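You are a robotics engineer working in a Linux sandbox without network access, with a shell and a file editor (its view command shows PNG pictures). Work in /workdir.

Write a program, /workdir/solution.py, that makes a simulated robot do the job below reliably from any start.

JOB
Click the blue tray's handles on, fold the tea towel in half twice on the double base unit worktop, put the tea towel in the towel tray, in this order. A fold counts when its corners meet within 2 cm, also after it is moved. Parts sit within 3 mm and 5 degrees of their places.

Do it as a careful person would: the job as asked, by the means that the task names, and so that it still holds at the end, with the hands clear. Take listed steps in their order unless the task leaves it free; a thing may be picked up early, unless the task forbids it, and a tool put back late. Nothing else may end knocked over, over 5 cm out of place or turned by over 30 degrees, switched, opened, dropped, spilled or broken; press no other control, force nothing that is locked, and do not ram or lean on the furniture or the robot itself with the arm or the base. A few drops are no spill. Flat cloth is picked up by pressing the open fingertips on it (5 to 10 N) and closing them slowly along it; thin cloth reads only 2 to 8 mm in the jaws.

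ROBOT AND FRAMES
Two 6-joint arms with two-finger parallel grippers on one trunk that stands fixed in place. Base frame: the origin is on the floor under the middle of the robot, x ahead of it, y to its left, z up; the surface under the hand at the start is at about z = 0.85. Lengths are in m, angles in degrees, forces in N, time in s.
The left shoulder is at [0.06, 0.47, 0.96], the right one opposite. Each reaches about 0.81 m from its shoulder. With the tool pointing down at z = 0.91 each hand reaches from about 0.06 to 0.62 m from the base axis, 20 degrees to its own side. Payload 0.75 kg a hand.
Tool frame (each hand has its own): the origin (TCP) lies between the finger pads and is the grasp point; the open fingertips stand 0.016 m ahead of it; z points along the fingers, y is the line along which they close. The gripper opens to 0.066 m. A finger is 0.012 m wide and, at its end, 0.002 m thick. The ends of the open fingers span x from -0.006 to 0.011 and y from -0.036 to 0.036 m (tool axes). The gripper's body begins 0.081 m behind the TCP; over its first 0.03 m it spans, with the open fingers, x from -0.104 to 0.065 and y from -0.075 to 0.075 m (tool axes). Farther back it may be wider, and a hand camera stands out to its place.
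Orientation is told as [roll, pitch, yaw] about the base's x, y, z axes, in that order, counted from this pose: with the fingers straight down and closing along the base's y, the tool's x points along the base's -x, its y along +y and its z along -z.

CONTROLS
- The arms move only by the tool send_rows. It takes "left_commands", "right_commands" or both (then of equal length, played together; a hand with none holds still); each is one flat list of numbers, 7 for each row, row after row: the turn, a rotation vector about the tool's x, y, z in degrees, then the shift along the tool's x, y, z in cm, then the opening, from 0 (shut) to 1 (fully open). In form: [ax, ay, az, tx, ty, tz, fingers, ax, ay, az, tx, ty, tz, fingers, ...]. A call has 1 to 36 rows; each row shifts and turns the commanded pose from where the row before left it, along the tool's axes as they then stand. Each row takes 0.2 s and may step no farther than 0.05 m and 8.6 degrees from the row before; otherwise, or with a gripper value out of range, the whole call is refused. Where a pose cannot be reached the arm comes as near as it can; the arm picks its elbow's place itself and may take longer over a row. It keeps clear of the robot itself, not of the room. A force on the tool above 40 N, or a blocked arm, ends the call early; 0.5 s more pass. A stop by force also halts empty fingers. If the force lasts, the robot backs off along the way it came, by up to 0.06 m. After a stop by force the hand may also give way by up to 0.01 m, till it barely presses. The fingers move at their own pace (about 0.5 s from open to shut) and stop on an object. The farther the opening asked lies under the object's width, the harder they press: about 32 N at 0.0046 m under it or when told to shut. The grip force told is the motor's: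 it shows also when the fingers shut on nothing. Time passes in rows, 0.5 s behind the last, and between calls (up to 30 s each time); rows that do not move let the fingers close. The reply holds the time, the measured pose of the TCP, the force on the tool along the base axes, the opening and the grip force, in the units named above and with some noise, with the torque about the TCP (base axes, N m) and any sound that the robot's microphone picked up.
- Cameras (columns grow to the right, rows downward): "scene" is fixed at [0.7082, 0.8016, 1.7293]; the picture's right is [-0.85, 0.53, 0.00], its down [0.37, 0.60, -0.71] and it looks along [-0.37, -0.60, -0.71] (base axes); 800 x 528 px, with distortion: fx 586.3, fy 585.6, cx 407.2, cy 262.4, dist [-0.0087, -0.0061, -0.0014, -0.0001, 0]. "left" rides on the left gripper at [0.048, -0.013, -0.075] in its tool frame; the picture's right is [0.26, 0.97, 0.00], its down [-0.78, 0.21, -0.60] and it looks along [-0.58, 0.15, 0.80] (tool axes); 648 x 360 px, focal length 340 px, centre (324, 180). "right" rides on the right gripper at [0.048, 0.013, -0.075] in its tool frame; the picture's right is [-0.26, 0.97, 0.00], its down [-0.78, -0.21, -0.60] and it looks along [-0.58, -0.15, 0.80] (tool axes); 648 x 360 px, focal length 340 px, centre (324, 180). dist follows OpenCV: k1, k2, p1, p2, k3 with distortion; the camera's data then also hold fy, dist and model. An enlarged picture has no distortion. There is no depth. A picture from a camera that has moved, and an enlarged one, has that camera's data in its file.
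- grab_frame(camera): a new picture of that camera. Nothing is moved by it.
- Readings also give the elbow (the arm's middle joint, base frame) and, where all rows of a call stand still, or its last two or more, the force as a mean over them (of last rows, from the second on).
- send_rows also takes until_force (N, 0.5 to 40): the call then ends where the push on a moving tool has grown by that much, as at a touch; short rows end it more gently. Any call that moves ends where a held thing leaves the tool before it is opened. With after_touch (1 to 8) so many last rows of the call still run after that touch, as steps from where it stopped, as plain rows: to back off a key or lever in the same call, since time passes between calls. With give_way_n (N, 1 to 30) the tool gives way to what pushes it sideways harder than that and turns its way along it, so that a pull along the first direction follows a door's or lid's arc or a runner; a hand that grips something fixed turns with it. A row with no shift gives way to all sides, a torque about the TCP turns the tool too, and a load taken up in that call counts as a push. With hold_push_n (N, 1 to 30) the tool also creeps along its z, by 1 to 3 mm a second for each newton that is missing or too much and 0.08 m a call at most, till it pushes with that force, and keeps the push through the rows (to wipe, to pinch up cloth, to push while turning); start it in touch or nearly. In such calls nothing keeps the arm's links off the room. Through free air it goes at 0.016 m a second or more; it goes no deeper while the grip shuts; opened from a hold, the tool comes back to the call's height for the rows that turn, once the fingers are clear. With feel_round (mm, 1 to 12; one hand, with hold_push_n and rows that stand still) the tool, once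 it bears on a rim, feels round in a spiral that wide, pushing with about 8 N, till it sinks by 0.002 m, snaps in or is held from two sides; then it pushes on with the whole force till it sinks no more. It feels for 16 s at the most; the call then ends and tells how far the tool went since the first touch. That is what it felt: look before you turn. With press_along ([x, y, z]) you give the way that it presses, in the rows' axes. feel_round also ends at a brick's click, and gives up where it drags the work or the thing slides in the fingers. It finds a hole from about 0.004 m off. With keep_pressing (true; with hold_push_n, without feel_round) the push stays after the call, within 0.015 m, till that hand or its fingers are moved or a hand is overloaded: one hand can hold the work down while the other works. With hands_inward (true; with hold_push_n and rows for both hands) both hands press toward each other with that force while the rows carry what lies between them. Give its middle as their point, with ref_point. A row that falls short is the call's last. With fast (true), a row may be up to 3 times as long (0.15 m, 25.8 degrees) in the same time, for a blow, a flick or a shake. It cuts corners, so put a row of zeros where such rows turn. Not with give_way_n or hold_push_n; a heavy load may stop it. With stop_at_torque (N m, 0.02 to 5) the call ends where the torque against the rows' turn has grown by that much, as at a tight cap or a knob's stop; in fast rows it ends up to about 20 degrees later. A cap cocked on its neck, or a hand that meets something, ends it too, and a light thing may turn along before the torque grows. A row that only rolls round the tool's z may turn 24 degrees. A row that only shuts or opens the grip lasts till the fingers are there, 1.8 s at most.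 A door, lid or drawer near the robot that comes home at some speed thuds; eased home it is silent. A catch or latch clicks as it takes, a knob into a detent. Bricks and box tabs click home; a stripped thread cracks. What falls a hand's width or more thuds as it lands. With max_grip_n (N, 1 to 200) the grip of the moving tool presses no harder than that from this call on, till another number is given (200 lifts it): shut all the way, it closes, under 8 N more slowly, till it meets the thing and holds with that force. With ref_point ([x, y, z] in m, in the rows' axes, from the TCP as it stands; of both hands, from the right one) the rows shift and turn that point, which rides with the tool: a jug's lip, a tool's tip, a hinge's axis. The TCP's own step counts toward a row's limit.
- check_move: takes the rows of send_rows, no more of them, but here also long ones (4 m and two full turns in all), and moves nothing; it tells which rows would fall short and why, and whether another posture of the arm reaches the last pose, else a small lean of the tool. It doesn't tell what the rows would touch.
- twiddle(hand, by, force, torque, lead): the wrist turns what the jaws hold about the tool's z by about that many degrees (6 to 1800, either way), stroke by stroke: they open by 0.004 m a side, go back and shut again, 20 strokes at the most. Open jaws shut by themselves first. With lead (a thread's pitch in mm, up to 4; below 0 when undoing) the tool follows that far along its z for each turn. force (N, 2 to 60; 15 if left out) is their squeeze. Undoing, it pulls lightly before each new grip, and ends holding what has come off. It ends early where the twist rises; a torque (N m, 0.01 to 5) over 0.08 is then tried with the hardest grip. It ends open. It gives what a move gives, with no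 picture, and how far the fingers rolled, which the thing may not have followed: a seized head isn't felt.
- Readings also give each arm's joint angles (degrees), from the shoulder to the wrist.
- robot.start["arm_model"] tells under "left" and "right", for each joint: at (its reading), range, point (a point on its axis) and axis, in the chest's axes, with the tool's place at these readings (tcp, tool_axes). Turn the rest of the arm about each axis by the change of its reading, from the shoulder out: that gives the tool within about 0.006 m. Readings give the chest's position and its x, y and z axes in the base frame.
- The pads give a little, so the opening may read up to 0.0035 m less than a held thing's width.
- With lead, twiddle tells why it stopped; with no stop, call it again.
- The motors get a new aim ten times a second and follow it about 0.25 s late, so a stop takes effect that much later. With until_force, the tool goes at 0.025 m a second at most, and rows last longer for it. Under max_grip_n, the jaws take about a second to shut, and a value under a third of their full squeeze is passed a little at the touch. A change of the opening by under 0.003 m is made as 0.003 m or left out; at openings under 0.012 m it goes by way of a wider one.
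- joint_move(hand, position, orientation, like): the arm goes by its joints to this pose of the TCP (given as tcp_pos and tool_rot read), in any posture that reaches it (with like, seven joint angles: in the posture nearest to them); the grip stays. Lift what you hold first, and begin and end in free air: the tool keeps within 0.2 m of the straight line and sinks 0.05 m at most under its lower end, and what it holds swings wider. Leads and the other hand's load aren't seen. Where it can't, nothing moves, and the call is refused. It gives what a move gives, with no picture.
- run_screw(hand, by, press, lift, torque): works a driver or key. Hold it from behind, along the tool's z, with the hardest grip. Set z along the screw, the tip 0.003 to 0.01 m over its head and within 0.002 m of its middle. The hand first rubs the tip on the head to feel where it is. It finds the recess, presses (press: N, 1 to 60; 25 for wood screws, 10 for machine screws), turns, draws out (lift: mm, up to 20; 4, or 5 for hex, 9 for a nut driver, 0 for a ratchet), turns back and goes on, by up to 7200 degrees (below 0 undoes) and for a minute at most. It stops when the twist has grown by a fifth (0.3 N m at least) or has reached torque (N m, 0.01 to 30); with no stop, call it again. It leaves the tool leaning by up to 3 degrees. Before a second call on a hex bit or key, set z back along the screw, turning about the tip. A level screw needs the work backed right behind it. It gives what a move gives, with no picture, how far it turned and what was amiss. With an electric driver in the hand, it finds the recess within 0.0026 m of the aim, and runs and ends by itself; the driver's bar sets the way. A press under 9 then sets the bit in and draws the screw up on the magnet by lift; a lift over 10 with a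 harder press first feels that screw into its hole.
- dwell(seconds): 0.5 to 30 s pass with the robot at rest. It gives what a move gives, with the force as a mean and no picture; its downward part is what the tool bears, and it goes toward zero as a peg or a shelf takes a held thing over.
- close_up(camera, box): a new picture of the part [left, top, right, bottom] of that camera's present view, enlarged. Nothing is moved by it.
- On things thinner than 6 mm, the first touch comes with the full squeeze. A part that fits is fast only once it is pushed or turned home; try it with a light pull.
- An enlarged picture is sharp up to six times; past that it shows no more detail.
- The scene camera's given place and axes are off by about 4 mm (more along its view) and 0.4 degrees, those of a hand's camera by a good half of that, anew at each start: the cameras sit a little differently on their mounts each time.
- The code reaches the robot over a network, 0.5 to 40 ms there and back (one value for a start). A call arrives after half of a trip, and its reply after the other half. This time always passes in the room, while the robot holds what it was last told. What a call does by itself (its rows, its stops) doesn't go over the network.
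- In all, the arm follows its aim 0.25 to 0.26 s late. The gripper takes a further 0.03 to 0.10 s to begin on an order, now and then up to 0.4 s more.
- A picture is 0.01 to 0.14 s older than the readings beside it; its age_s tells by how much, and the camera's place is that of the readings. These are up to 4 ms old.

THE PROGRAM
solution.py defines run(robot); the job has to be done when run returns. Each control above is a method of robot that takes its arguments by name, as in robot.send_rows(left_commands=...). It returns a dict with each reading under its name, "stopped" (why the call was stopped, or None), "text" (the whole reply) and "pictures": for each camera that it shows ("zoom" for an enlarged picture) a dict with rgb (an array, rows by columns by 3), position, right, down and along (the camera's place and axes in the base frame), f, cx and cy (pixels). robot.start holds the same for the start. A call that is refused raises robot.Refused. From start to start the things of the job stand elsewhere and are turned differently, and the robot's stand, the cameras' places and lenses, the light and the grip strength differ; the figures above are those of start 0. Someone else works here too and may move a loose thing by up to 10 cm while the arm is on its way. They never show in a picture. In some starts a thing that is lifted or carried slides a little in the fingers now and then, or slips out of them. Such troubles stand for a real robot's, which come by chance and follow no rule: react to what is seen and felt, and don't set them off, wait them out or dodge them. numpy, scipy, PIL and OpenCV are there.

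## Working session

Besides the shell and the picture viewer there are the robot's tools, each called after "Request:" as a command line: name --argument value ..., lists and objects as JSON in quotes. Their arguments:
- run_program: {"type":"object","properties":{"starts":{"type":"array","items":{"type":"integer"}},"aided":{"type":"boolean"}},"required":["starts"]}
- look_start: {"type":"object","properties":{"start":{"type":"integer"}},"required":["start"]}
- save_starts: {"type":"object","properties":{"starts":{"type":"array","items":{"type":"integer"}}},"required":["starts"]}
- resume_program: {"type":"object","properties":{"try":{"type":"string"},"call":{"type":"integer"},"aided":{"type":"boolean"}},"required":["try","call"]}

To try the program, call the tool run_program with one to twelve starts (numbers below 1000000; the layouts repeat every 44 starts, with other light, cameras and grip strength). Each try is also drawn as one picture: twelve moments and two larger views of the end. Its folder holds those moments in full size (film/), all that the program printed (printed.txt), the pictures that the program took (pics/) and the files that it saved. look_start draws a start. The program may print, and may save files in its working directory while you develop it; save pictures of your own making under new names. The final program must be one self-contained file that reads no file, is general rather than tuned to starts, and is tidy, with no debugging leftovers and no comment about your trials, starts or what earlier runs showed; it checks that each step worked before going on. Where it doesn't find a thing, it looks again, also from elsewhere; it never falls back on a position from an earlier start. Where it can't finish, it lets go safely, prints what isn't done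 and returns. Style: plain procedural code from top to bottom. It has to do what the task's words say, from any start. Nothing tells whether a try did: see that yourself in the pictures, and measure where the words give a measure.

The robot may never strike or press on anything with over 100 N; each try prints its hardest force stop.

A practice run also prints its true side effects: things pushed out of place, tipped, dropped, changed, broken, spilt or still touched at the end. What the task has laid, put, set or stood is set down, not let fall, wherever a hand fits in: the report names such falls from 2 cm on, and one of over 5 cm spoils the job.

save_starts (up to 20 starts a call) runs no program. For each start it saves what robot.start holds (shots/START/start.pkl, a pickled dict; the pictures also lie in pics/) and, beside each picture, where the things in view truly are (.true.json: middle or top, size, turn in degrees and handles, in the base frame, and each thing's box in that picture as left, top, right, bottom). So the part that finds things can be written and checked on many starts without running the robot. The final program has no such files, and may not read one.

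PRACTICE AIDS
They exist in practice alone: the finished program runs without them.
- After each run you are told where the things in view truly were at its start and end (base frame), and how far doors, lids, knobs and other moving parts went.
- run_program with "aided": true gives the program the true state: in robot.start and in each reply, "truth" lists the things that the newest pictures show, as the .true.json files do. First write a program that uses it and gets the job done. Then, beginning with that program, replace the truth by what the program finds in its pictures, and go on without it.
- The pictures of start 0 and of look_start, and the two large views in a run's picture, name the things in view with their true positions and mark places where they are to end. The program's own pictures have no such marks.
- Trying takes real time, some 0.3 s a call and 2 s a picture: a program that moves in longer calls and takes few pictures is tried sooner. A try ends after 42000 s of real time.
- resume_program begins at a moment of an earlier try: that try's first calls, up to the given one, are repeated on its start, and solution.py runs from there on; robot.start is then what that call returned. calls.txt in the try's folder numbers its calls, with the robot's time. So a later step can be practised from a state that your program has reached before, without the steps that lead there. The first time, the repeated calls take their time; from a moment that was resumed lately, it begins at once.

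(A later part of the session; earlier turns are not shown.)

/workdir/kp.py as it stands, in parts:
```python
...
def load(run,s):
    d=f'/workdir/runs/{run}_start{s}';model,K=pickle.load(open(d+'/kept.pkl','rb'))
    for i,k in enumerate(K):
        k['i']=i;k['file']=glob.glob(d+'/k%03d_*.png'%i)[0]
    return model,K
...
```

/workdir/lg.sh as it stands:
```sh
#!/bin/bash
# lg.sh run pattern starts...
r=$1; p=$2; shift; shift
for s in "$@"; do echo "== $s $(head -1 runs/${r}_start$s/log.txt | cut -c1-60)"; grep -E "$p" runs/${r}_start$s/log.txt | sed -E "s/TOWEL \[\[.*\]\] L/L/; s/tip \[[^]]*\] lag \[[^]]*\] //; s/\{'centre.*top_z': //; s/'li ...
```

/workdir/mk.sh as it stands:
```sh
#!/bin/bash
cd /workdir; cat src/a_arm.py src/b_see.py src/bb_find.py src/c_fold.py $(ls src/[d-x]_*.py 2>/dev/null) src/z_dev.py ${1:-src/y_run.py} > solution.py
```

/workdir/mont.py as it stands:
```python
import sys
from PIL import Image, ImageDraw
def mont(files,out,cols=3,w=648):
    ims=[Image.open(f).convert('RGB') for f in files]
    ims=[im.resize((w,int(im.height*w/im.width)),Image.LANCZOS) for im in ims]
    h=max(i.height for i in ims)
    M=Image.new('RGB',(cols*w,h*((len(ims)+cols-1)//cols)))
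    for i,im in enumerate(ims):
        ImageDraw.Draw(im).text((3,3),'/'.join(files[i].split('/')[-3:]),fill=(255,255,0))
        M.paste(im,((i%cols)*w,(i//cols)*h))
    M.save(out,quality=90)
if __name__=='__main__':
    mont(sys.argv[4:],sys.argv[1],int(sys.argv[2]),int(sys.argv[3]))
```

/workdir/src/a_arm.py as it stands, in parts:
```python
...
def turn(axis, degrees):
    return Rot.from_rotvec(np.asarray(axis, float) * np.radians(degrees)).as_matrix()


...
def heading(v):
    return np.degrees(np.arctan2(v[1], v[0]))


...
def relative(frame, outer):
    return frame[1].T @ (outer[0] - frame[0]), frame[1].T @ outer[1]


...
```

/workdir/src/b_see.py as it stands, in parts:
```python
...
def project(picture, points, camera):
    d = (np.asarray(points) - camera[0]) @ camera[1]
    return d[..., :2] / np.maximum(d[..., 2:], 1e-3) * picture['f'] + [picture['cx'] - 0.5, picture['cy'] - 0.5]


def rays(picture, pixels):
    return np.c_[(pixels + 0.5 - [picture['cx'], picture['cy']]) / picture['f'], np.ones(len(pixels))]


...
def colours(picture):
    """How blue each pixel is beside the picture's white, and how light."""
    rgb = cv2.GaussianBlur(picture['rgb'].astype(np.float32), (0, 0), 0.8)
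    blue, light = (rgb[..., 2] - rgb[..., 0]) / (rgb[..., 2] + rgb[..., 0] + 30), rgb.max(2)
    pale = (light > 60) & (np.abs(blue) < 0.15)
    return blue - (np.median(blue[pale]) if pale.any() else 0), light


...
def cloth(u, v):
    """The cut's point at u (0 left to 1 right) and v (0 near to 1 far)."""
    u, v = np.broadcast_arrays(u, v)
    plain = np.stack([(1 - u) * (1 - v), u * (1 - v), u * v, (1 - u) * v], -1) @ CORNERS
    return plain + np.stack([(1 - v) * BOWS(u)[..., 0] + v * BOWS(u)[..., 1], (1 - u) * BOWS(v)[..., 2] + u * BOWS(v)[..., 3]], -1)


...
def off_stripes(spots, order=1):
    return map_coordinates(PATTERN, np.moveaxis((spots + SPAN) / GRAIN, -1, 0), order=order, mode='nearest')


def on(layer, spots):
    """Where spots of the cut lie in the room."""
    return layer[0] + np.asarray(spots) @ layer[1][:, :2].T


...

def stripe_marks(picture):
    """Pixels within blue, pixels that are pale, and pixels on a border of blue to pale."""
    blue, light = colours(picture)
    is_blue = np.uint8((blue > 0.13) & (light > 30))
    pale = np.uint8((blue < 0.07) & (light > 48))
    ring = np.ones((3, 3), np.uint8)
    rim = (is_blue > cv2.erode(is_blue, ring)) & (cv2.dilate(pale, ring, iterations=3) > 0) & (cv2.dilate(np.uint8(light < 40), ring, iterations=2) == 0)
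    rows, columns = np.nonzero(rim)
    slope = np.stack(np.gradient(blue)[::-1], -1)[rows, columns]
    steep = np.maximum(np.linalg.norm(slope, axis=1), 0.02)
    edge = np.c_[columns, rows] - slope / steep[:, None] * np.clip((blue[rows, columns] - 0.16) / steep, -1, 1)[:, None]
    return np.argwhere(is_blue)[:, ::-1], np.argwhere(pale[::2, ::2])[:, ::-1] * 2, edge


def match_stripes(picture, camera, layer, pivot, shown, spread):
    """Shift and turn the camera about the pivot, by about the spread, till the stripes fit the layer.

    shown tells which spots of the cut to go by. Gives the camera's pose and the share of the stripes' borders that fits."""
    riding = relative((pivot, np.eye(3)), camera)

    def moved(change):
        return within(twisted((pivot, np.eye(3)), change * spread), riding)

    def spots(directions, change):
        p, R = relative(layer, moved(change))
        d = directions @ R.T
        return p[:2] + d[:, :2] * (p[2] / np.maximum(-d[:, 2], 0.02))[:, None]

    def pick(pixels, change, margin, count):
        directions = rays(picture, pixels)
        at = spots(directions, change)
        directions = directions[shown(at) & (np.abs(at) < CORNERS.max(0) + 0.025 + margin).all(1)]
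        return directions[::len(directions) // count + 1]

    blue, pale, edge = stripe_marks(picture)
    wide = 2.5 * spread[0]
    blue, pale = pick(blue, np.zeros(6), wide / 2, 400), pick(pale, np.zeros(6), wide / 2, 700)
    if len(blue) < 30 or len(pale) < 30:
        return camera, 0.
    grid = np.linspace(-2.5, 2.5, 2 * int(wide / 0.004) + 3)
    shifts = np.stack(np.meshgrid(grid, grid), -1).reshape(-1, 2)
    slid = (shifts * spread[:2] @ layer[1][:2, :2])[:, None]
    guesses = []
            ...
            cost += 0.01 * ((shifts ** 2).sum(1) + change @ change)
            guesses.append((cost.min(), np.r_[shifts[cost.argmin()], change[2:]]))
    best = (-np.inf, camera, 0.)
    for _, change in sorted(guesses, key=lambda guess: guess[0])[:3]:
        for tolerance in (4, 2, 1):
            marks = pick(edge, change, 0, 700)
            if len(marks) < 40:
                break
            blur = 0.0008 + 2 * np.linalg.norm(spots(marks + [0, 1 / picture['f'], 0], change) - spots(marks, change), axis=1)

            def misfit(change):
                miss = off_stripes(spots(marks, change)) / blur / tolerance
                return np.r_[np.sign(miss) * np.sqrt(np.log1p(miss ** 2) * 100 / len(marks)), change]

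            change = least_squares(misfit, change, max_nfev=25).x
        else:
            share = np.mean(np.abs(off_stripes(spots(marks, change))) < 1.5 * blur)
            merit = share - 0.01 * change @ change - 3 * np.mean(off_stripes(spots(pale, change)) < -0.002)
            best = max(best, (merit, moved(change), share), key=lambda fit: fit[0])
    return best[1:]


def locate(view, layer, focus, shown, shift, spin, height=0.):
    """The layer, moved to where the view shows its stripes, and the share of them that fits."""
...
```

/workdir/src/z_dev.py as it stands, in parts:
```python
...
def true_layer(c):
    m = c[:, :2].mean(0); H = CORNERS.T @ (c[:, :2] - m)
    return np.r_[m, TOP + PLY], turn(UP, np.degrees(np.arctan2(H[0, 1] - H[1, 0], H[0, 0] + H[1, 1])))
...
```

```bash
cd /workdir && cp -r src src_025 && W=260 ./lg.sh 025 'STOP|RES1|RES2|HELD3|END|SNAPS|UNDONE' 3 49 97 144 192 241 287 335 382 431 479 526 | sed -E 's/P \{.*//'; tail -25 runs/025_start526/log.txt | cut -c1-250
```

```text
== 3 0.0 
145.1 SNAPS 2 [(26, 0), (63, 0), (63, 0)]
197.5 RES1 left miss [1, 6, 9] aimed [12, 6] tip-low [-9, -8, 9] tab [-2, 10, 3] hand [0, 0] low moved [-1, -1] [1, 1] [0, -1]
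197.5 RES1 right miss [-25, 13, 14] aimed [-12, 7] tip-low [-39, 23, 9] tab [-1, -4, -3] hand [-1, 3] low moved [1, 1] [0, -1] [0, 1]
274.2 RES2 max 146 [[20,-34,0],[-52,93,2],[18,-33,7],[14,-26,-9]] miss [-34, 60, 9] tip-low [-26, 6, 9] tab [[-42, 117, -2], [0, -3, 20]] hand [-1, 2] low moved [3, 2] [3, -2] [2, 0] yaw -8.4
309.4 HELD3 max 136 [[-34,11,12],[91,-27,-23],[-31,10,11],[-24,7,0]] [[-4, 0, -31], [49, -66, 75], [-2, -2, -28], [3, 1, -16]]
334.7 END max 201 [[-34,47,0],[87,-113,5],[-23,31,1],[-28,36,-6]] [28, 55, 11] pale -0.82
334.7 UNDONE []
== 49 0.0 
131.4 SNAPS 2 [(26, 0), (63, 0), (63, 0)]
184.1 RES1 left miss [10, 6, 3] aimed [12, 6] tip-low [-18, -6, 10] tab [2, 12, 18] hand [-1, -1] low moved [-2, 0] [1, -1] [0, 0]
184.1 RES1 right miss [-15, 7, 1] aimed [-12, 7] tip-low [-31, 22, 6] tab [1, -13, 11] hand [-1, 0] low moved [1, 1] [1, -1] [0, 0]
242.5 RES2 max 24 [[3,0,-4],[0,4,2],[1,-12,4],[-5,10,-4]] miss [2, -9, 7] tip-low [-14, 11, 14] tab [[-2, -10, 6], [-2, -24, 11]] hand [2, 1] low moved [2, 2] [12, 6] [1, 0] yaw -8.4
276.9 HELD3 max 27 [[-2,-3,1],[1,-3,0],[-7,8,10],[8,-3,-10]] [[10, 4, -22], [10, 3, -19], [-3, 2, -30], [12, 5, -7]]
302.4 END max 21 [[-4,0,-4],[1,-5,2],[-1,11,5],[5,-7,-4]] [58, 89, 9] pale -0.77
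302.4 UNDONE []
== 97 0.0 
95.3 SNAPS 2 [(26, 0), (63, 0), (63, 0)]
149.7 RES1 left miss [7, 7, 2] aimed [12, 6] tip-low [-17, -6, 10] tab [0, 13, 16] hand [0, 0] low moved [-2, -1] [4, 1] [0, 0]
149.7 RES1 right miss [-13, 8, 3] aimed [-12, 7] tip-low [-32, 20, 9] tab [0, -7, 14] hand [0, 1] low moved [0, 0] [0, 0] [0, 0]
216.4 RES2 max 23 [[8,1,-4],[-3,2,3],[-3,-12,4],[-1,9,-4]] miss [-6, -10, 8] tip-low [-22, 5, 10] tab [[-1, -4, 7], [-4, -17, 11]] hand [-1, 1] low moved [6, -1] [12, 8] [0, 1] yaw -8.5
261.0 HELD3 max 26 [[-5,-6,-2],[4,1,1],[-3,10,11],[5,-5,-9]] [[17, 8, -25], [11, 0, -19], [-1, -2, -30], [17, 6, -12]]
286.7 END max 21 [[-8,-4,-3],[4,-2,3],[1,12,5],[2,-7,-3]] [55, 93, 8] pale -0.81
286.7 UNDONE []
== 144 0.0 
134.6 SNAPS 2 [(26, 0), (63, 0), (63, 0)]
187.8 RES1 left miss [11, 6, 2] aimed [12, 6] tip-low [-13, -8, 9] tab [2, 14, 17] hand [0, 0] low moved [-1, 0] [0, -1] [-1, 1]
187.8 RES1 right miss [-13, 8, 1] aimed [-12, 7] tip-low [-32, 20, 8] tab [2, -11, 10] hand [0, 2] low moved [0, 0] [2, 1] [-1, -1]
277.8 RES2 max 24 [[3,-2,-3],[1,3,3],[2,-12,3],[-5,10,-3]] miss [2, -9, 6] tip-low [-15, 13, 12] tab [[0, -5, 9], [-3, -19, 16]] hand [2, 0] low moved [6, 4] [2, -1] [0, 1] yaw -11.4
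312.8 HELD3 max 29 [[-2,-1,0],[0,-3,0],[-8,6,10],[9,-1,-12]] [[9, 3, -22], [11, 1, -21], [1, 0, -32], [11, 3, -6]]
338.7 END max 22 [[-4,-1,-3],[0,-4,2],[-5,10,4],[8,-6,-3]] [55, 88, 8] pale -0.77
338.7 UNDONE []
== 192 0.0 
106.4 SNAPS 2 [(26, 0), (63, 0), (63, 0)]
157.9 RES1 left miss [8, 7, 2] aimed [12, 6] tip-low [-8, -7, 8] tab [0, 15, 12] hand [0, 0] low moved [-2, 0] [1, 0] [0, 0]
157.9 RES1 right miss [-16, 8, 1] aimed [-12, 7] tip-low [-36, 21, 6] tab [0, -9, 14] hand [-2, 0] low moved [2, 1] [0, -1] [0, 0]
232.2 RES2 max 24 [[6,1,-3],[-3,5,3],[-1,-14,4],[-2,9,-3]] miss [-4, -10, 6] tip-low [-24, 13, 13] tab [[0, -7, 8], [-3, -25, 13]] hand [1, 0] low moved [4, 3] [2, 1] [1, 0] yaw -7.2
276.5 HELD3 max 27 [[-3,-6,0],[4,-2,-2],[-5,11,10],[6,-4,-9]] [[16, 3, -27], [13, 0, -20], [-2, -2, -33], [16, 3, -14]]
302.0 END max 22 [[-6,-3,1],[5,-4,0],[-1,14,2],[3,-6,-5]] [56, 95, 9] pale -0.81
302.0 UNDONE []
== 241 0.0 
87.9 SNAPS 2 [(26, 0), (63, 0), (63, 0)]
140.1 RES1 left miss [9, 8, 2] aimed [12, 6] tip-low [-8, -7, 9] tab [0, 16, 13] hand [1, -1] low moved [-4, 0] [1, 0] [-1, 0]
140.1 RES1 right miss [-12, 8, 0] aimed [-12, 7] tip-low [-30, 22, 9] tab [0, -11, 13] hand [0, 0] low moved [3, 0] [0, 0] [0, 0]
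223.9 RES2 max 22 [[2,-2,-3],[1,3,2],[4,-10,4],[-7,8,-3]] miss [5, -7, 6] tip-low [-15, 15, 17] tab [[-1, -9, 9], [-2, -22, 15]] hand [0, 2] low moved [4, -3] [4, 2] [0, 0] yaw -9.7
268.8 HELD3 max 26 [[-2,-2,0],[0,-3,1],[-8,4,9],[9,1,-10]] [[4, 2, -24], [5, 0, -23], [-2, 1, -34], [4, 2, -9]]
294.9 END max 17 [[-4,2,-2],[0,-5,3],[-4,8,3],[7,-5,-2]] [65, 91, 8] pale -0.85
294.9 UNDONE []
== 287 0.0 
98.0 SNAPS 2 [(26, 0), (63, 0), (63, 0)]
151.0 RES1 left miss [11, 8, 2] aimed [12, 6] tip-low [-6, -6, 8] tab [1, 15, 12] hand [-1, -1] low moved [-1, -1] [0, 1] [0, 0]
151.0 RES1 right miss [-9, 9, 1] aimed [-12, 7] tip-low [-28, 22, 9] tab [1, -11, 10] hand [-1, 1] low moved [0, 0] [1, 0] [-1, 0]
206.2 RES2 max 21 [[1,-5,-3],[3,4,2],[6,-6,4],[-9,7,-3]] miss [8, -2, 6] tip-low [-11, 13, 14] tab [[0, -7, 7], [-2, -16, 13]] hand [1, 1] low moved [5, 3] [1, -1] [0, -1] yaw -9.7
250.9 HELD3 max 26 [[-2,3,1],[0,-5,1],[-7,0,9],[10,3,-11]] [[-2, 2, -18], [6, 0, -18], [-1, 0, -28], [0, 2, -1]]
276.4 END max 17 [[-2,7,-3],[-2,-9,3],[-4,3,5],[9,-2,-4]] [81, -64, 9] pale -0.75
276.4 UNDONE []
== 335 0.0 
92.3 SNAPS 2 [(26, 0), (63, 0), (63, 0)]
148.5 RES1 left miss [-14, 3, 15] aimed [12, 6] tip-low [-24, -7, 10] tab [0, 4, -5] hand [1, 0] low moved [-2, -1] [-1, -1] [0, 0]
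148.5 RES1 right miss [-29, 13, 19] aimed [-12, 7] tip-low [-44, 21, 10] tab [-6, -6, -9] hand [1, 1] low moved [2, 0] [4, -1] [-1, 0]
207.3 RES2 max 130 [[21,-22,5],[-46,80,1],[9,-38,3],[16,-19,-10]] miss [-37, 41, 4] tip-low [-27, 6, 6] tab [[-36, 96, -3], [-2, -17, 18]] hand [1, 2] low moved [4, 4] [5, -7] [2, 1] yaw -7.3
242.1 HELD3 max 120 [[-27,1,14],[77,-24,-26],[-28,20,12],[-21,3,0]] [[11, -3, -33], [48, -49, 65], [-8, -1, -30], [11, 3, -18]]
268.2 END max 166 [[-36,29,4],[79,-90,0],[-14,33,2],[-29,29,-7]] [36, 72, 12] pale -0.67
268.2 UNDONE []
== 382 0.0 
135.7 SNAPS 2 [(26, 0), (63, 0), (63, 0)]
187.7 RES1 left miss [3, 7, 1] aimed [12, 6] tip-low [-15, -6, 9] tab [1, 15, 12] hand [0, -1] low moved [-2, 0] [0, -1] [0, 0]
187.7 RES1 right miss [-17, 8, 1] aimed [-12, 7] tip-low [-30, 26, 9] tab [-2, -17, 7] hand [0, 1] low moved [1, 1] [4, -1] [0, 0]
253.8 RES2 max 18 [[3,-1,-4],[2,8,3],[0,-10,3],[-5,4,-4]] miss [2, -3, 7] tip-low [-9, 21, 13] tab [[-3, -7, 6], [-5, -24, 13]] hand [0, 2] low moved [-3, -7] [4, 2] [0, 0] yaw -10.5
288.2 HELD3 max 21 [[-3,-3,0],[3,-6,-2],[-7,5,9],[6,2,-7]] [[9, 4, -19], [13, 1, -14], [0, 0, -28], [6, 2, -8]]
313.8 END max 20 [[-5,3,-4],[2,-12,3],[0,8,5],[4,2,-4]] [56, 94, 9] pale -0.85
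313.8 UNDONE []
== 431 0.0 
101.9 SNAPS 2 [(26, 0), (63, 0), (63, 0)]
155.3 RES1 left miss [12, 5, 0] aimed [12, 6] tip-low [-12, -10, 11] tab [4, 16, 14] hand [0, -2] low moved [-2, 0] [2, -1] [2, 0]
155.3 RES1 right miss [-14, 7, 1] aimed [-12, 7] tip-low [-30, 20, 9] tab [0, -11, 11] hand [-1, 1] low moved [2, 0] [0, 0] [0, 0]
216.1 RES2 max 20 [[3,-5,-4],[0,6,4],[1,-8,6],[-5,8,-4]] miss [2, -3, 9] tip-low [-15, 14, 13] tab [[-2, -6, 5], [-3, -19, 11]] hand [0, 1] low moved [3, 3] [5, 1] [0, -1] yaw -7.1
260.1 HELD3 max 22 [[-4,1,2],[2,-4,-1],[-5,5,8],[7,-2,-9]] [[1, 1, -24], [7, -2, -19], [-3, -3, -29], [6, 0, -9]]
285.7 END max 18 [[-6,6,-3],[2,-9,2],[1,6,6],[2,-4,-4]] [-86, 63, 9] pale -0.74
285.7 UNDONE []
== 479 0.0 
100.3 SNAPS 2 [(26, 0), (63, 0), (63, 0)]
153.3 RES1 left miss [10, 7, 2] aimed [12, 6] tip-low [-15, -8, 11] tab [3, 14, 15] hand [2, -1] low moved [-1, 0] [5, 0] [0, 0]
153.3 RES1 right miss [-12, 10, 3] aimed [-12, 7] tip-low [-32, 21, 8] tab [3, -6, 15] hand [1, 1] low moved [-1, 0] [-1, 0] [0, -1]
228.1 RES2 max 17 [[7,-5,-3],[-3,7,3],[-1,-6,6],[-2,4,-5]] miss [-5, 1, 9] tip-low [-23, 14, 13] tab [[1, -4, 8], [-1, -17, 13]] hand [1, 1] low moved [3, 3] [8, 3] [0, 1] yaw -8.9
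273.9 HELD3 max 16 [[-6,-1,4],[5,-3,-4],[-2,6,6],[5,-1,-6]] [[5, 4, -33], [10, 2, -20], [0, 0, -31], [8, 3, -19]]
299.5 END max 20 [[-7,7,-3],[4,-9,2],[4,4,5],[1,-2,-4]] [84, -67, 9] pale -0.73
299.5 UNDONE []
== 526 0.0 
92.7 SNAPS 2 [(26, 0), (63, 0), (63, 0)]
132.9    STOP stopped in row 12 (right hand): the held thing left the tool; the commanded pose is now the measured one | stopped in row 12 (right hand): the held thing left the tool; the commanded pose is now the measured one
145.6 UNDONE ['the first fold', 'the second fold', 'putting the towel in the tray']
76.6    gripped r err [0, -2, -1] F [1, 0, 6] w 0.0191 
77.4    held 0.71 [0, 0, 1] [-0.4 -0.5  0.3]
79.5 TONGUE 0.51 [0, 0, -1] [ 0.3 -0.2  0.3]
79.5    held 0.73 [0, 0, 0] [-0.1  0.4  0. ]
81.2 TONGUE 0.23 [0, 0, 0] [-0.   0.  -0.1]
81.2    held 0.24 [0, 0, 0] [ 0. -0.  0.]
83.6    seat [-0.2  0.4  1.1] [0.0, -0.0, 6.0]
85.2    press 10 [-0.4  0.1  7.9] [-1.0, 0.0, 17.0]
86.2    SOUND heard: snap
86.9    press 18 [-0.6  0.4  6.8] [-2.0, -0.0, 21.0]
92.7 SNAPS 2 [(26, 0), (63, 0), (63, 0)]
93.6    tray 0.66
93.6    find here 1.0 [1, 0, 0]
93.6 SLID [-56, -90] true [-55, -90] z [5, 4]
101.2    still 1.0 [0, 0, 0]
112.5    find here 1.0 [-1, -1, 0]
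112.5 SLID [19, 20] true [20, 17] z [-5, -11]
118.7 LOOK take1 left 1.0 vs scene [-2, -1, -1]
118.7 LOOK take1 right 0.89 vs scene [2, -2, -2]
121.0    under l err [1, -1, -2] F [-1, 4, 1] w 0.0660 r err [0, -1, 1] F [-2, -4, 0] w 0.0660 
127.9    shut l err [0, 0, -2] F [0, 0, 1] w 0.0015 r err [2, 0, 1] F [1, 1, 0] w 0.0013 
129.0 TAB1 left 1.0 taut [-16, 16] true (tool) [18, 2, -13] drawn [-15, 0] [-17, 1]
129.0 TAB1 right 1.0 taut [-15, -13] true (tool) [5, 3, 1] drawn [-15, 0] [-17, 0]
132.9    STOP stopped in row 12 (right hand): the held thing left the tool; the commanded pose is now the measured one | stopped in row 12 (right hand): the held thing left the tool; the commanded pose is now the measured one
145.6 UNDONE ['the first fold', 'the second fold', 'putting the towel in the tray']
```

```bash
cd /workdir && W=200 ./lg.sh 025 'SLID|take1|TAB1' 3 335 526 49 97 | sed -E 's/P \{.*//'; for s in 3 335; do grep -A3 'take1 right' runs/025_start$s/log.txt | cut -c1-200; done; ls runs/025_start335 | grep -E 'take1|drawn1|hover1|down|land1|fold1' | grep '^k'
```

```text
== 3 0.0 
146.1 SLID [-48, -90] true [-42, -88] z [5, 4]
164.9 SLID [23, 20] true [18, 14] z [-18, -12]
171.0 LOOK take1 left 0.99 vs scene [0, 0, 0]
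171.0 LOOK take1 right 0.89 vs scene [0, 0, 1]
180.7 TAB1 left 0.98 taut [-16, 15] true (tool) [10, -3, -4] drawn [-14, 2] [-19, 2]
180.7 TAB1 right 0.98 taut [-17, -12] true (tool) [6, 2, 4] drawn [-14, 2] [-19, 0]
== 335 0.0 
93.3 SLID [-7, -52] true [-3, -46] z [5, 4]
111.8 SLID [22, 15] true [18, 16] z [-17, -14]
118.2 LOOK take1 left 0.98 vs scene [-4, 2, 1]
118.2 LOOK take1 right 0.89 vs scene [-5, 2, 0]
127.5 TAB1 left 1.0 taut [-28, 16] true (tool) [4, -1, 7] drawn [-21, 1] [-21, 1]
127.5 TAB1 right 1.0 taut [-23, -11] true (tool) [7, 3, 11] drawn [-22, 1] [-22, 1]
== 526 0.0 
93.6 SLID [-56, -90] true [-55, -90] z [5, 4]
112.5 SLID [19, 20] true [20, 17] z [-5, -11]
118.7 LOOK take1 left 1.0 vs scene [-2, -1, -1]
118.7 LOOK take1 right 0.89 vs scene [2, -2, -2]
129.0 TAB1 left 1.0 taut [-16, 16] true (tool) [18, 2, -13] drawn [-15, 0] [-17, 1]
129.0 TAB1 right 1.0 taut [-15, -13] true (tool) [5, 3, 1] drawn [-15, 0] [-17, 0]
== 49 0.0 
132.4 SLID [-38, -97] true [-38, -96] z [5, 4]
151.5 SLID [22, 16] true [21, 17] z [-4, -1]
157.5 LOOK take1 left 1.0 vs scene [-2, -1, -1]
157.5 LOOK take1 right 0.94 vs scene [3, -2, 0]
167.4 TAB1 left 1.0 taut [-20, 14] true (tool) [19, 1, -13] drawn [-15, -1] [-16, -1]
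167.4 TAB1 right 1.0 taut [-10, -15] true (tool) [10, 1, -14] drawn [-15, -1] [-16, -2]
== 97 0.0 
96.3 SLID [-70, -104] true [-69, -104] z [5, 4]
116.9 SLID [22, 16] true [22, 16] z [-8, -1]
123.2 LOOK take1 left 0.98 vs scene [0, -2, 0]
123.2 LOOK take1 right 0.94 vs scene [0, -2, 1]
133.0 TAB1 left 0.97 taut [-19, 15] true (tool) [19, -1, -15] drawn [-15, 0] [-16, 0]
133.0 TAB1 right 0.97 taut [-12, -14] true (tool) [6, 0, -14] drawn [-15, 0] [-16, 0]
171.0 LOOK take1 right 0.89 vs scene [0, 0, 1]
173.2    under l err [-1, 1, -1] F [-2, 3, 2] w 0.0657 r err [-2, 0, -1] F [-1, -4, 0] w 0.0660 
179.4    shut l err [-1, 0, 0] F [0, 0, 1] w 0.0021 r err [2, 0, 4] F [1, -1, 1] w 0.0018 
180.7 TAB1 left 0.98 taut [-16, 15] true (tool) [10, -3, -4] drawn [-14, 2] [-19, 2]
118.2 LOOK take1 right 0.89 vs scene [-5, 2, 0]
120.4    under l err [0, 1, 0] F [-1, 4, 2] w 0.0660 r err [-2, 0, -1] F [-2, -4, 2] w 0.0660 
126.4    shut l err [0, 0, 1] F [0, 0, 2] w 0.0027 r err [2, -1, 2] F [1, 0, 1] w 0.0022 
127.5 TAB1 left 1.0 taut [-28, 16] true (tool) [4, -1, 7] drawn [-21, 1] [-21, 1]
k034_take1_l.png
k035_take1_r.png
k036_drawn1_z.png
k037_hover1_z.png
k038_land1_l.png
k039_land1_r.png
k040_down_z.png
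k041_fold1_z.png
k052_down_z.png
```

```bash
cd /workdir && W=200 ./lg.sh 025 'find|still|offset|EDGE|cal ' 3 335 526 | sed -E 's/P \{.*//' | head -70; python mont.py v/m.png 2 800 runs/025_start335/f00[0-3]*.jpg runs/025_start335/f03[23]*.jpg; ls runs/025_start335/f0[0-3]*
```

```text
== 3 0.0 
3.4    find here 0.83 [0, 43, 0]
3.4 offset [-9, -14, 0]
20.0 cal [7, 7]
36.2 EDGE -3
42.1    still 1.0 [-2, 10, 0]
42.1    find here 1.0 [-2, 10, 0]
42.1 offset [-11, -4, 0]
59.2 cal [7, 7]
75.2 EDGE -3
81.0    still 1.0 [0, 0, 0]
146.1    find here 1.0 [5, 0, 0]
153.2    still 1.0 [0, 0, 0]
164.9    find here 0.99 [-2, 3, 0]
197.5    find here 0.79 [1, 0, 0]
197.5    find around 0.8 [1, 0, 0]
204.8    still 0.81 [0, 0, 0]
217.9    find here 0.8 [-3, -1, 0]
224.5    still 0.89 [-5, -1, 0]
234.6    find here 0.8 [-3, -4, 0]
234.6    find around 0.81 [-3, -3, 0]
274.2    find here 0.98 [12, 3, 0]
278.8    still 1.0 [0, 1, 0]
294.3    find here 0.96 [2, 4, 0]
== 335 0.0 
3.0    find here 1.0 [22, -6, 0]
3.0 offset [2, -3, 0]
19.7 cal [7, 7]
39.5 EDGE -2
45.3    still 1.0 [0, 0, 0]
93.3    find here 1.0 [4, 0, 0]
100.5    still 1.0 [0, 0, 0]
111.8    find here 0.99 [1, 2, 0]
148.5    find here 0.81 [-1, -2, 0]
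155.3    still 0.85 [-1, 0, 0]
167.5    find here 0.76 [2, -1, 0]
167.5    find around 0.77 [2, 0, 0]
207.3    find here 0.97 [-1, -11, 0]
211.7    still 1.0 [-1, 0, 0]
227.3    find here 0.97 [4, 3, 0]
== 526 0.0 
2.8    find here 1.0 [24, 24, 0]
2.8 offset [3, 18, 0]
19.7 cal [7, 7]
36.7 EDGE 0
42.5    still 1.0 [1, 0, 0]
93.6    find here 1.0 [1, 0, 0]
101.2    still 1.0 [0, 0, 0]
112.5    find here 1.0 [-1, -1, 0]
runs/025_start335/f000_start.jpg
runs/025_start335/f015_flat.jpg
runs/025_start335/f031_flat.jpg
runs/025_start335/f032_flat.jpg
runs/025_start335/f033_flat.jpg
runs/025_start335/f034_take1.jpg
runs/025_start335/f035_take1.jpg
runs/025_start335/f036_drawn1.jpg
runs/025_start335/f038_land1.jpg
runs/025_start335/f039_land1.jpg
```

```bash
cd /workdir && python - <<'EOF'
import pickle,numpy as np
for s in (335,3):
    m,K=pickle.load(open(f'runs/025_start{s}/kept.pkl','rb'))
    for i,k in enumerate(K):
        if k['cam']=='zoom' and k['tag'] in('start','flat','tray'):
            t=[t for t in k['truth'] if t['name']=='tea towel']
            print(s,i,k['tag'],k['state']['time'],np.round(k['pic']['position'],4),round(k['pic']['f']),t and t[0]['own_corners'])
EOF
```

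```text
335 0 start 3.0 [-0.1591 -0.268   1.747 ] 1232 [[0.299, 0.218, 0.855], [0.342, -0.143, 0.854], [0.642, -0.124, 0.852], [0.6, 0.237, 0.851]]
335 15 flat 45.3 [-0.1591 -0.268   1.747 ] 1400 [[0.299, 0.218, 0.855], [0.342, -0.143, 0.854], [0.642, -0.124, 0.852], [0.6, 0.237, 0.851]]
335 16 tray 45.3 [-0.1591 -0.268   1.747 ] 1017 [[0.299, 0.218, 0.855], [0.342, -0.143, 0.854], [0.642, -0.124, 0.852], [0.6, 0.237, 0.851]]
335 17 tray 45.3 [-0.1591 -0.268   1.747 ] 1370 [[0.299, 0.218, 0.855], [0.342, -0.143, 0.854], [0.642, -0.124, 0.852], [0.6, 0.237, 0.851]]
335 22 tray 67.4 [-0.1591 -0.268   1.747 ] 1017 [[0.299, 0.218, 0.855], [0.342, -0.143, 0.854], [0.642, -0.124, 0.852], [0.6, 0.237, 0.851]]
335 23 tray 67.4 [-0.1591 -0.268   1.747 ] 1375 [[0.299, 0.218, 0.855], [0.342, -0.143, 0.854], [0.642, -0.124, 0.852], [0.6, 0.237, 0.851]]
335 31 flat 93.3 [-0.1591 -0.268   1.747 ] 1253 [[0.299, 0.218, 0.855], [0.342, -0.143, 0.854], [0.642, -0.124, 0.852], [0.6, 0.237, 0.851]]
335 32 flat 100.5 [-0.1591 -0.268   1.747 ] 1278 [[0.299, 0.218, 0.855], [0.342, -0.143, 0.854], [0.642, -0.124, 0.852], [0.6, 0.237, 0.851]]
335 33 flat 111.8 [-0.1591 -0.268   1.747 ] 1192 [[0.278, 0.222, 0.833], [0.28, -0.139, 0.836], [0.575, -0.155, 0.852], [0.572, 0.21, 0.851]]
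3 0 start 3.4 [0.7892 0.7258 1.7694] 1320 [[0.287, 0.276, 0.855], [0.333, -0.084, 0.854], [0.632, -0.063, 0.852], [0.587, 0.297, 0.851]]
3 15 flat 42.1 [0.7892 0.7258 1.7694] 1412 [[0.287, 0.276, 0.855], [0.333, -0.084, 0.854], [0.632, -0.063, 0.852], [0.587, 0.297, 0.851]]
3 16 flat 42.1 [0.7892 0.7258 1.7694] 1269 [[0.287, 0.276, 0.855], [0.333, -0.084, 0.854], [0.632, -0.063, 0.852], [0.587, 0.297, 0.851]]
3 31 flat 81.0 [0.7892 0.7258 1.7694] 1406 [[0.287, 0.276, 0.855], [0.333, -0.084, 0.854], [0.632, -0.063, 0.852], [0.587, 0.297, 0.851]]
3 32 tray 81.0 [0.7892 0.7258 1.7694] 1350 [[0.287, 0.276, 0.855], [0.333, -0.084, 0.854], [0.632, -0.063, 0.852], [0.587, 0.297, 0.851]]
3 33 tray 81.0 [0.7892 0.7258 1.7694] 2442 [[0.287, 0.276, 0.855], [0.333, -0.084, 0.854], [0.632, -0.063, 0.852], [0.587, 0.297, 0.851]]
3 38 tray 111.2 [0.7892 0.7258 1.7694] 1350 [[0.287, 0.276, 0.855], [0.333, -0.084, 0.854], [0.632, -0.063, 0.852], [0.587, 0.297, 0.851]]
3 39 tray 111.2 [0.7892 0.7258 1.7694] 2442 [[0.287, 0.276, 0.855], [0.333, -0.084, 0.854], [0.632, -0.063, 0.852], [0.587, 0.297, 0.851]]
3 47 flat 146.1 [0.7892 0.7258 1.7694] 1254 [[0.287, 0.276, 0.855], [0.333, -0.084, 0.854], [0.632, -0.063, 0.852], [0.587, 0.297, 0.851]]
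3 48 flat 153.2 [0.7892 0.7258 1.7694] 1489 [[0.287, 0.276, 0.855], [0.333, -0.084, 0.854], [0.632, -0.063, 0.852], [0.587, 0.297, 0.851]]
3 49 flat 164.9 [0.7892 0.7258 1.7694] 1337 [[0.227, 0.28, 0.832], [0.231, -0.083, 0.838], [0.527, -0.094, 0.852], [0.52, 0.27, 0.851]]
```

```bash
cd /workdir && python mont.py v/m.png 3 600 runs/025_start335/f000*.jpg runs/025_start335/f031*.jpg runs/025_start335/f033*.jpg runs/025_start335/f03[456]*.jpg
```

```text
(no output)
```

View /workdir/v/m.png

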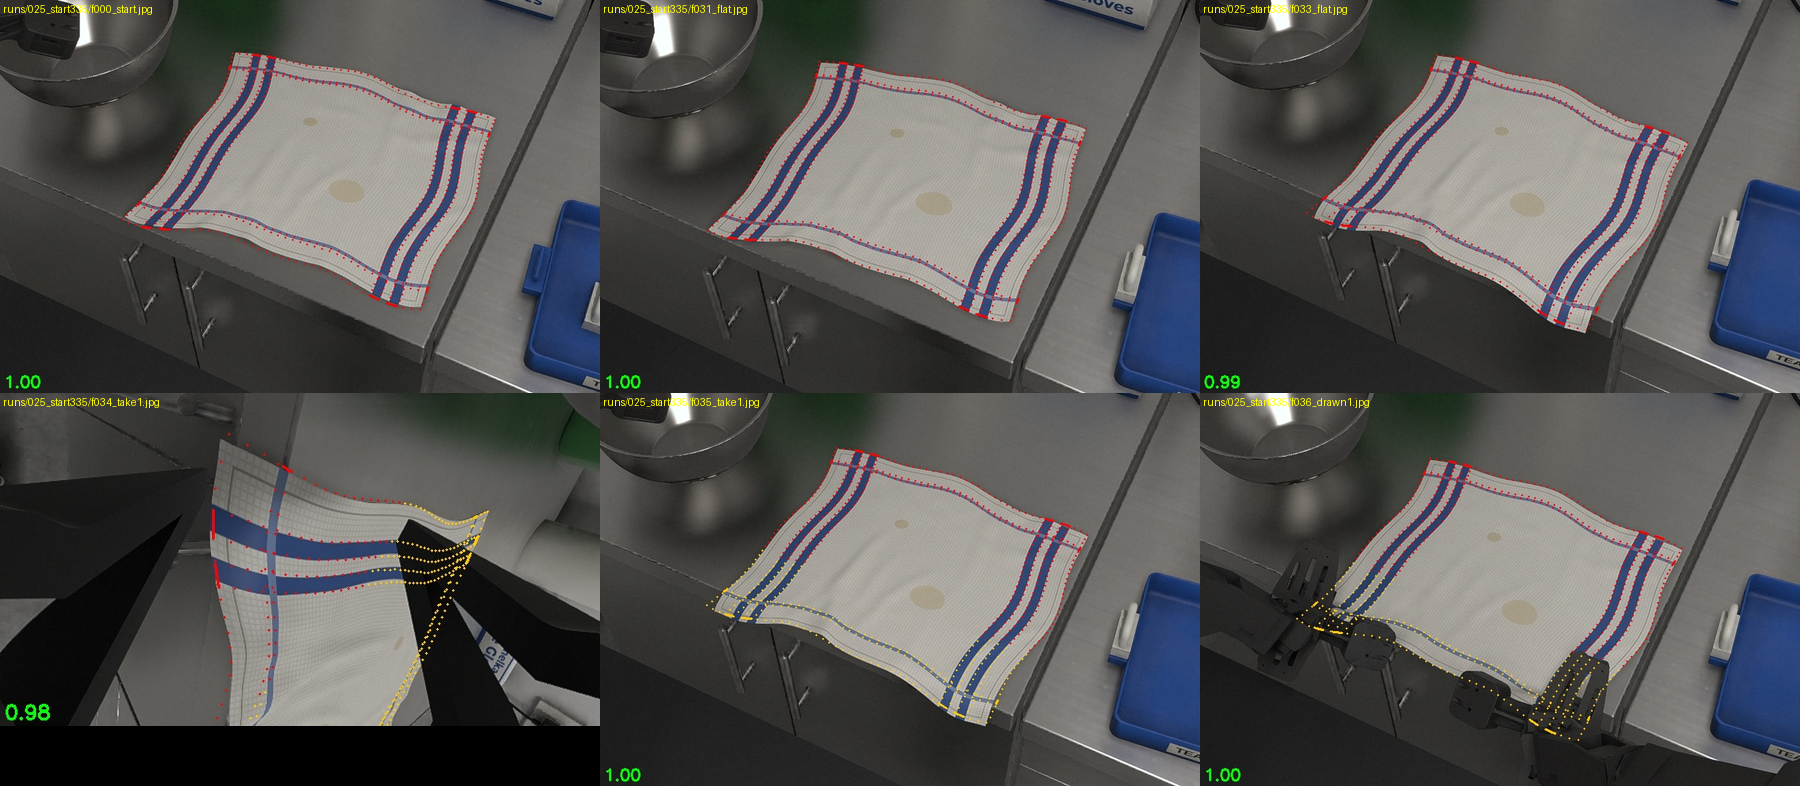

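```bash
cd /workdir && cat > t_rep.py <<'EOF'
import pickle,numpy as np,cv2,solution as S,glob,sys
S.log=lambda *a:None;S.dev_outline=lambda *a:None;S.dev_draw=lambda *a:None
from multiprocessing import Pool
def view(d,K,i):
    p=dict(K[i]['pic'],rgb=cv2.imread(glob.glob(f'{d}/k{i:03d}_*.png')[0])[...,::-1].copy());return p,K[i]['camera']
def one(d):
    m,K=pickle.load(open(d+'/kept.pkl','rb'));out=[];rng=np.random.default_rng(0)
    C=lambda k:np.array([t for t in k['truth'] if t['name']=='tea towel'][0]['own_corners'])
    c0=C(K[0]);t=S.true_layer(c0);sh=[]
    for i,k in enumerate(K):
        if k['cam']=='zoom' and k['tag'] in('start','flat') and np.abs(C(k)-c0).max()<0.002:
            v=view(d,K,i)
            for j in range(3):
                g=t[0]+np.r_[rng.normal(0,0.008,2)+K[-1]['offset'][:2],0],S.turn(S.UP,rng.normal(0,2))@t[1]
                l,s=S.locate(v,g,S.MIDDLE,S.everywhere,0.01,5);out.append(np.r_[(l[0]-t[0])[:2]*1000,S.heading(l[1][:,0])-S.heading(t[1][:,0])]);sh.append(s)
    out=np.array(out);blue,light=S.colours(v[0])
    th=S.project(v[0],S.on(l,S.cloth(np.linspace(.2,.8,50),0.093)),v[1]).astype(int);wd=S.project(v[0],S.on(l,S.cloth(0.087,np.linspace(.2,.8,50))),v[1]).astype(int);bg=S.project(v[0],S.on(l,S.cloth(np.linspace(.2,.8,200),0.3)),v[1]).astype(int)
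    D=cv2.dilate(blue,np.ones((7,7)))
    return '%s n %d mean %s range %s share %.2f thin %.2f wide %.2f bg %.3f +- %.3f'%(d[5:],len(out),out.mean(0).round(1),np.ptp(out,axis=0).round(1),min(sh),np.median(D[th[:,1],th[:,0]]),np.median(D[wd[:,1],wd[:,0]]),blue[bg[:,1],bg[:,0]].mean(),blue[bg[:,1],bg[:,0]].std())
if __name__=='__main__':
    for l in Pool(8).map(one,sorted(sum([glob.glob('runs/%s_*'%a) for a in sys.argv[1:]],[]))): print(l)
EOF
python t_rep.py 024 025; nproc
```

```text
024_start107 n 12 mean [-1.8 -9.1  0.2] range [6.5 0.9 0.5] share 0.99 thin 0.17 wide 0.33 bg -0.006 +- 0.002
024_start14 n 12 mean [1.7 4.5 0.6] range [2.9 0.1 0.1] share 0.92 thin 0.19 wide 0.38 bg -0.002 +- 0.001
024_start171 n 12 mean [6.8 0.7 0.1] range [4.2 0.1 0.2] share 0.93 thin 0.19 wide 0.38 bg -0.004 +- 0.001
024_start179 n 12 mean [ 4.5 10.4  0. ] range [5.6 0.8 0.3] share 0.99 thin 0.16 wide 0.18 bg -0.009 +- 0.001
024_start245 n 12 mean [ 3.6 -0.6  0.4] range [3.5 0.2 0.1] share 1.00 thin 0.19 wide 0.37 bg -0.006 +- 0.001
024_start296 n 12 mean [0.2 5.5 0.2] range [4.3 0.2 0.2] share 0.96 thin 0.20 wide 0.37 bg -0.002 +- 0.003
024_start333 n 12 mean [ 7.  13.   0.3] range [3.3 0.3 0.2] share 0.96 thin 0.19 wide 0.38 bg -0.004 +- 0.002
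024_start381 n 12 mean [-5.3 -3.2  0.3] range [4.6 0.2 0.1] share 1.00 thin 0.19 wide 0.38 bg -0.004 +- 0.002
024_start428 n 12 mean [-8.1  6.   0.3] range [3.2 0.3 0.2] share 0.95 thin 0.18 wide 0.37 bg -0.006 +- 0.001
024_start456 n 12 mean [ 8.3 14.4  0. ] range [5.2 0.2 0.4] share 1.00 thin 0.15 wide 0.27 bg -0.004 +- 0.001
024_start51 n 12 mean [14.8  3.4  0.3] range [5.4 0.6 0.3] share 0.98 thin 0.15 wide 0.27 bg -0.009 +- 0.002
024_start513 n 12 mean [-12.  -13.8   0.3] range [4.4 0.2 0.2] share 1.00 thin 0.17 wide 0.37 bg -0.006 +- 0.001
025_start144 n 18 mean [4.9 0.  0.4] range [5.1 0.3 0.3] share 1.00 thin 0.16 wide 0.29 bg -0.009 +- 0.003
025_start192 n 18 mean [-7.8  8.2 -0.2] range [5.3 0.4 0.3] share 1.00 thin 0.15 wide 0.27 bg -0.004 +- 0.004
025_start241 n 12 mean [-10.1 -15.8   0.2] range [3.  0.2 0.1] share 1.00 thin 0.18 wide 0.37 bg 0.002 +- 0.013
025_start287 n 12 mean [-3.2  1.1 -0.1] range [4.3 0.6 0.2] share 1.00 thin 0.18 wide 0.36 bg 0.006 +- 0.008
025_start3 n 18 mean [-8.7 -3.6 -0.6] range [5.1 0.5 0.2] share 0.99 thin 0.15 wide 0.28 bg -0.007 +- 0.003
025_start335 n 12 mean [ 4.1 -3.2  0.4] range [4.6 0.6 0.2] share 1.00 thin 0.18 wide 0.36 bg -0.002 +- 0.010
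025_start382 n 18 mean [-1.1 -9.9  0.1] range [5.1 0.3 0.3] share 0.99 thin 0.16 wide 0.27 bg -0.005 +- 0.004
025_start431 n 18 mean [ 0.7 10.9 -0.1] range [4.3 0.4 0.2] share 0.92 thin 0.08 wide 0.37 bg -0.004 +- 0.002
025_start479 n 12 mean [-14.4   2.3   0. ] range [4.8 0.4 0.2] share 0.96 thin 0.19 wide 0.36 bg 0.007 +- 0.008
025_start49 n 18 mean [-3.5 -7.5  0.1] range [3.2 0.3 0.1] share 0.99 thin 0.05 wide 0.36 bg -0.003 +- 0.002
025_start526 n 12 mean [ 5.3 18.  -0.1] range [4.6 0.3 0.3] share 1.00 thin 0.18 wide 0.37 bg -0.004 +- 0.003
025_start97 n 18 mean [-2.3  8.6 -0.3] range [3.  0.5 0.2] share 0.97 thin 0.04 wide 0.37 bg -0.003 +- 0.007
2
```

```bash
cd /workdir && python - <<'EOF'
s=open('src/b_see.py').read()
a=s.index("def stripe_marks(");b=s.index("def match_stripes(")
s=s[:a]+'''def stripe_marks(picture):
    """Pixels within blue, pixels that are pale, and pixels on a border of blue to pale with the way that it runs."""
    blue, light = colours(picture)
    peak = cv2.dilate(blue * (light > 30), np.ones((9, 9)))
    level = np.minimum(peak / 2, 0.16)
    is_blue = np.uint8((blue > level) & (peak > 0.11) & (light > 30))
    pale = np.uint8((blue < 0.07) & (light > 48)) > is_blue
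    ring = np.ones((3, 3), np.uint8)
    rim = (is_blue > cv2.erode(is_blue, ring)) & (cv2.dilate(np.uint8(pale), ring, iterations=3) > 0) & (cv2.dilate(np.uint8(light < 40), ring, iterations=2) == 0)
    rows, columns = np.nonzero(rim)
    slope = np.stack(np.gradient(blue)[::-1], -1)[rows, columns]
    steep = np.maximum(np.linalg.norm(slope, axis=1, keepdims=True), 0.005)
    edge = np.c_[columns, rows] - slope / steep * np.clip((blue - level)[rows, columns, None] / steep, -1, 1)
    return np.argwhere(is_blue)[:, ::-1], np.argwhere(pale[::2, ::2])[:, ::-1] * 2, np.c_[edge, slope[:, ::-1] * [-1, 1] / steep]


'''+s[b:]
a=s.index("    def spots(directions, change):");b=s.index("    blue, pale, edge = stripe_marks")
s=s[:a]+'''    def spots(pixels, change):
        p, R = relative(layer, moved(change))
        d = rays(picture, pixels[:, :2]) @ R.T
        return p[:2] + d[:, :2] * (p[2] / np.maximum(-d[:, 2], 0.02))[:, None]

    def pick(pixels, change, margin, count):
        at = spots(pixels, change)
        pixels = pixels[shown(at) & (np.abs(at) < CORNERS.max(0) + 0.025 + margin).all(1)]
        return pixels[::len(pixels) // count + 1]

'''+s[b:]
a=s.index("            blur = 0.0008");b=s.index("            merit = share")
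s=s[:a]+'''            blur = 0.0008 + 2 * np.linalg.norm(spots(marks[:, :2] + [0, 1], change) - spots(marks, change), axis=1)
            run = spots(marks[:, :2] + marks[:, 2:], change) - spots(marks, change)
            outward = run[:, ::-1] * [1, -1] * np.linalg.det(layer[1]) / (np.linalg.norm(run, axis=1, keepdims=True) + 1e-9)

            def off(change):
                return (off_stripes(spots(marks, change) + 0.0025 * outward) - 0.0025) / blur

            def misfit(change):
                miss = off(change) / tolerance
                return np.r_[np.sign(miss) * np.sqrt(np.log1p(miss ** 2) * 100 / len(marks)), change]

            change = least_squares(misfit, change, max_nfev=25).x
        else:
            share = np.mean(np.abs(off(change)) < 1.5)
'''+s[b:]
open('src/b_see.py','w').write(s)
EOF
./mk.sh; python t_rep.py 024 025
```

```text
024_start107 n 12 mean [-1.6 -8.9  0.2] range [0.3 0.4 0.1] share 0.97 thin 0.17 wide 0.33 bg -0.005 +- 0.002
024_start14 n 12 mean [1.6 4.5 0.6] range [0.3 0.2 0.1] share 0.92 thin 0.19 wide 0.38 bg -0.002 +- 0.002
024_start171 n 12 mean [5.9 0.7 0.1] range [0.4 0.2 0.1] share 0.93 thin 0.19 wide 0.38 bg -0.004 +- 0.001
024_start179 n 12 mean [ 5.  10.4  0.1] range [0.5 0.2 0.1] share 0.97 thin 0.16 wide 0.17 bg -0.009 +- 0.001
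024_start245 n 12 mean [ 2.8 -0.6  0.3] range [0.3 0.2 0.1] share 1.00 thin 0.19 wide 0.37 bg -0.006 +- 0.001
024_start296 n 12 mean [-0.5  5.4  0.2] range [0.3 0.2 0.1] share 0.96 thin 0.20 wide 0.37 bg -0.002 +- 0.003
024_start333 n 12 mean [ 6.5 12.6  0.2] range [0.9 0.3 0.1] share 0.95 thin 0.19 wide 0.38 bg -0.004 +- 0.002
024_start381 n 12 mean [-5.7 -3.3  0.2] range [0.3 0.1 0.1] share 1.00 thin 0.19 wide 0.38 bg -0.005 +- 0.002
024_start428 n 12 mean [-9.   6.   0.4] range [0.2 0.3 0.1] share 0.95 thin 0.18 wide 0.37 bg -0.006 +- 0.001
024_start456 n 12 mean [ 7.4 14.4  0. ] range [0.4 0.2 0.1] share 1.00 thin 0.15 wide 0.27 bg -0.004 +- 0.001
024_start51 n 12 mean [13.8  3.3  0.3] range [0.2 0.2 0.1] share 0.98 thin 0.15 wide 0.27 bg -0.009 +- 0.002
024_start513 n 12 mean [-12.3 -13.9   0.3] range [0.3 0.2 0.1] share 0.99 thin 0.17 wide 0.37 bg -0.006 +- 0.002
025_start144 n 18 mean [5.1 0.1 0.3] range [0.2 0.1 0.1] share 0.99 thin 0.16 wide 0.29 bg -0.009 +- 0.003
025_start192 n 18 mean [-6.9  8.3 -0.2] range [0.4 0.1 0.1] share 0.99 thin 0.16 wide 0.28 bg -0.004 +- 0.004
025_start241 n 12 mean [ -9.7 -15.9   0.2] range [0.5 0.5 0.1] share 0.99 thin 0.18 wide 0.37 bg 0.003 +- 0.014
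025_start287 n 12 mean [-4.1  1.1 -0.1] range [0.3 0.5 0.1] share 0.99 thin 0.18 wide 0.36 bg 0.006 +- 0.008
025_start3 n 18 mean [-8.6 -3.5 -0.6] range [0.2 0.2 0.1] share 0.98 thin 0.15 wide 0.28 bg -0.007 +- 0.002
025_start335 n 12 mean [ 4.1 -3.2  0.4] range [0.2 0.2 0. ] share 0.99 thin 0.18 wide 0.36 bg -0.002 +- 0.010
025_start382 n 18 mean [-1.1 -9.8  0.1] range [0.3 0.2 0.1] share 0.99 thin 0.16 wide 0.27 bg -0.006 +- 0.004
025_start431 n 18 mean [ 0.7 10.9 -0.1] range [0.4 0.4 0.1] share 0.91 thin 0.08 wide 0.37 bg -0.004 +- 0.002
025_start479 n 12 mean [-15.    2.2   0. ] range [0.2 0.1 0. ] share 0.96 thin 0.19 wide 0.36 bg 0.006 +- 0.008
025_start49 n 18 mean [-3.9 -7.6  0.1] range [0.6 0.2 0.1] share 0.99 thin 0.05 wide 0.36 bg -0.003 +- 0.002
025_start526 n 12 mean [ 5.7 18.  -0.2] range [0.4 0.3 0.1] share 0.99 thin 0.18 wide 0.37 bg -0.004 +- 0.003
025_start97 n 18 mean [-2.1  8.6 -0.3] range [0.3 0.4 0.1] share 0.97 thin 0.04 wide 0.37 bg -0.003 +- 0.007
```

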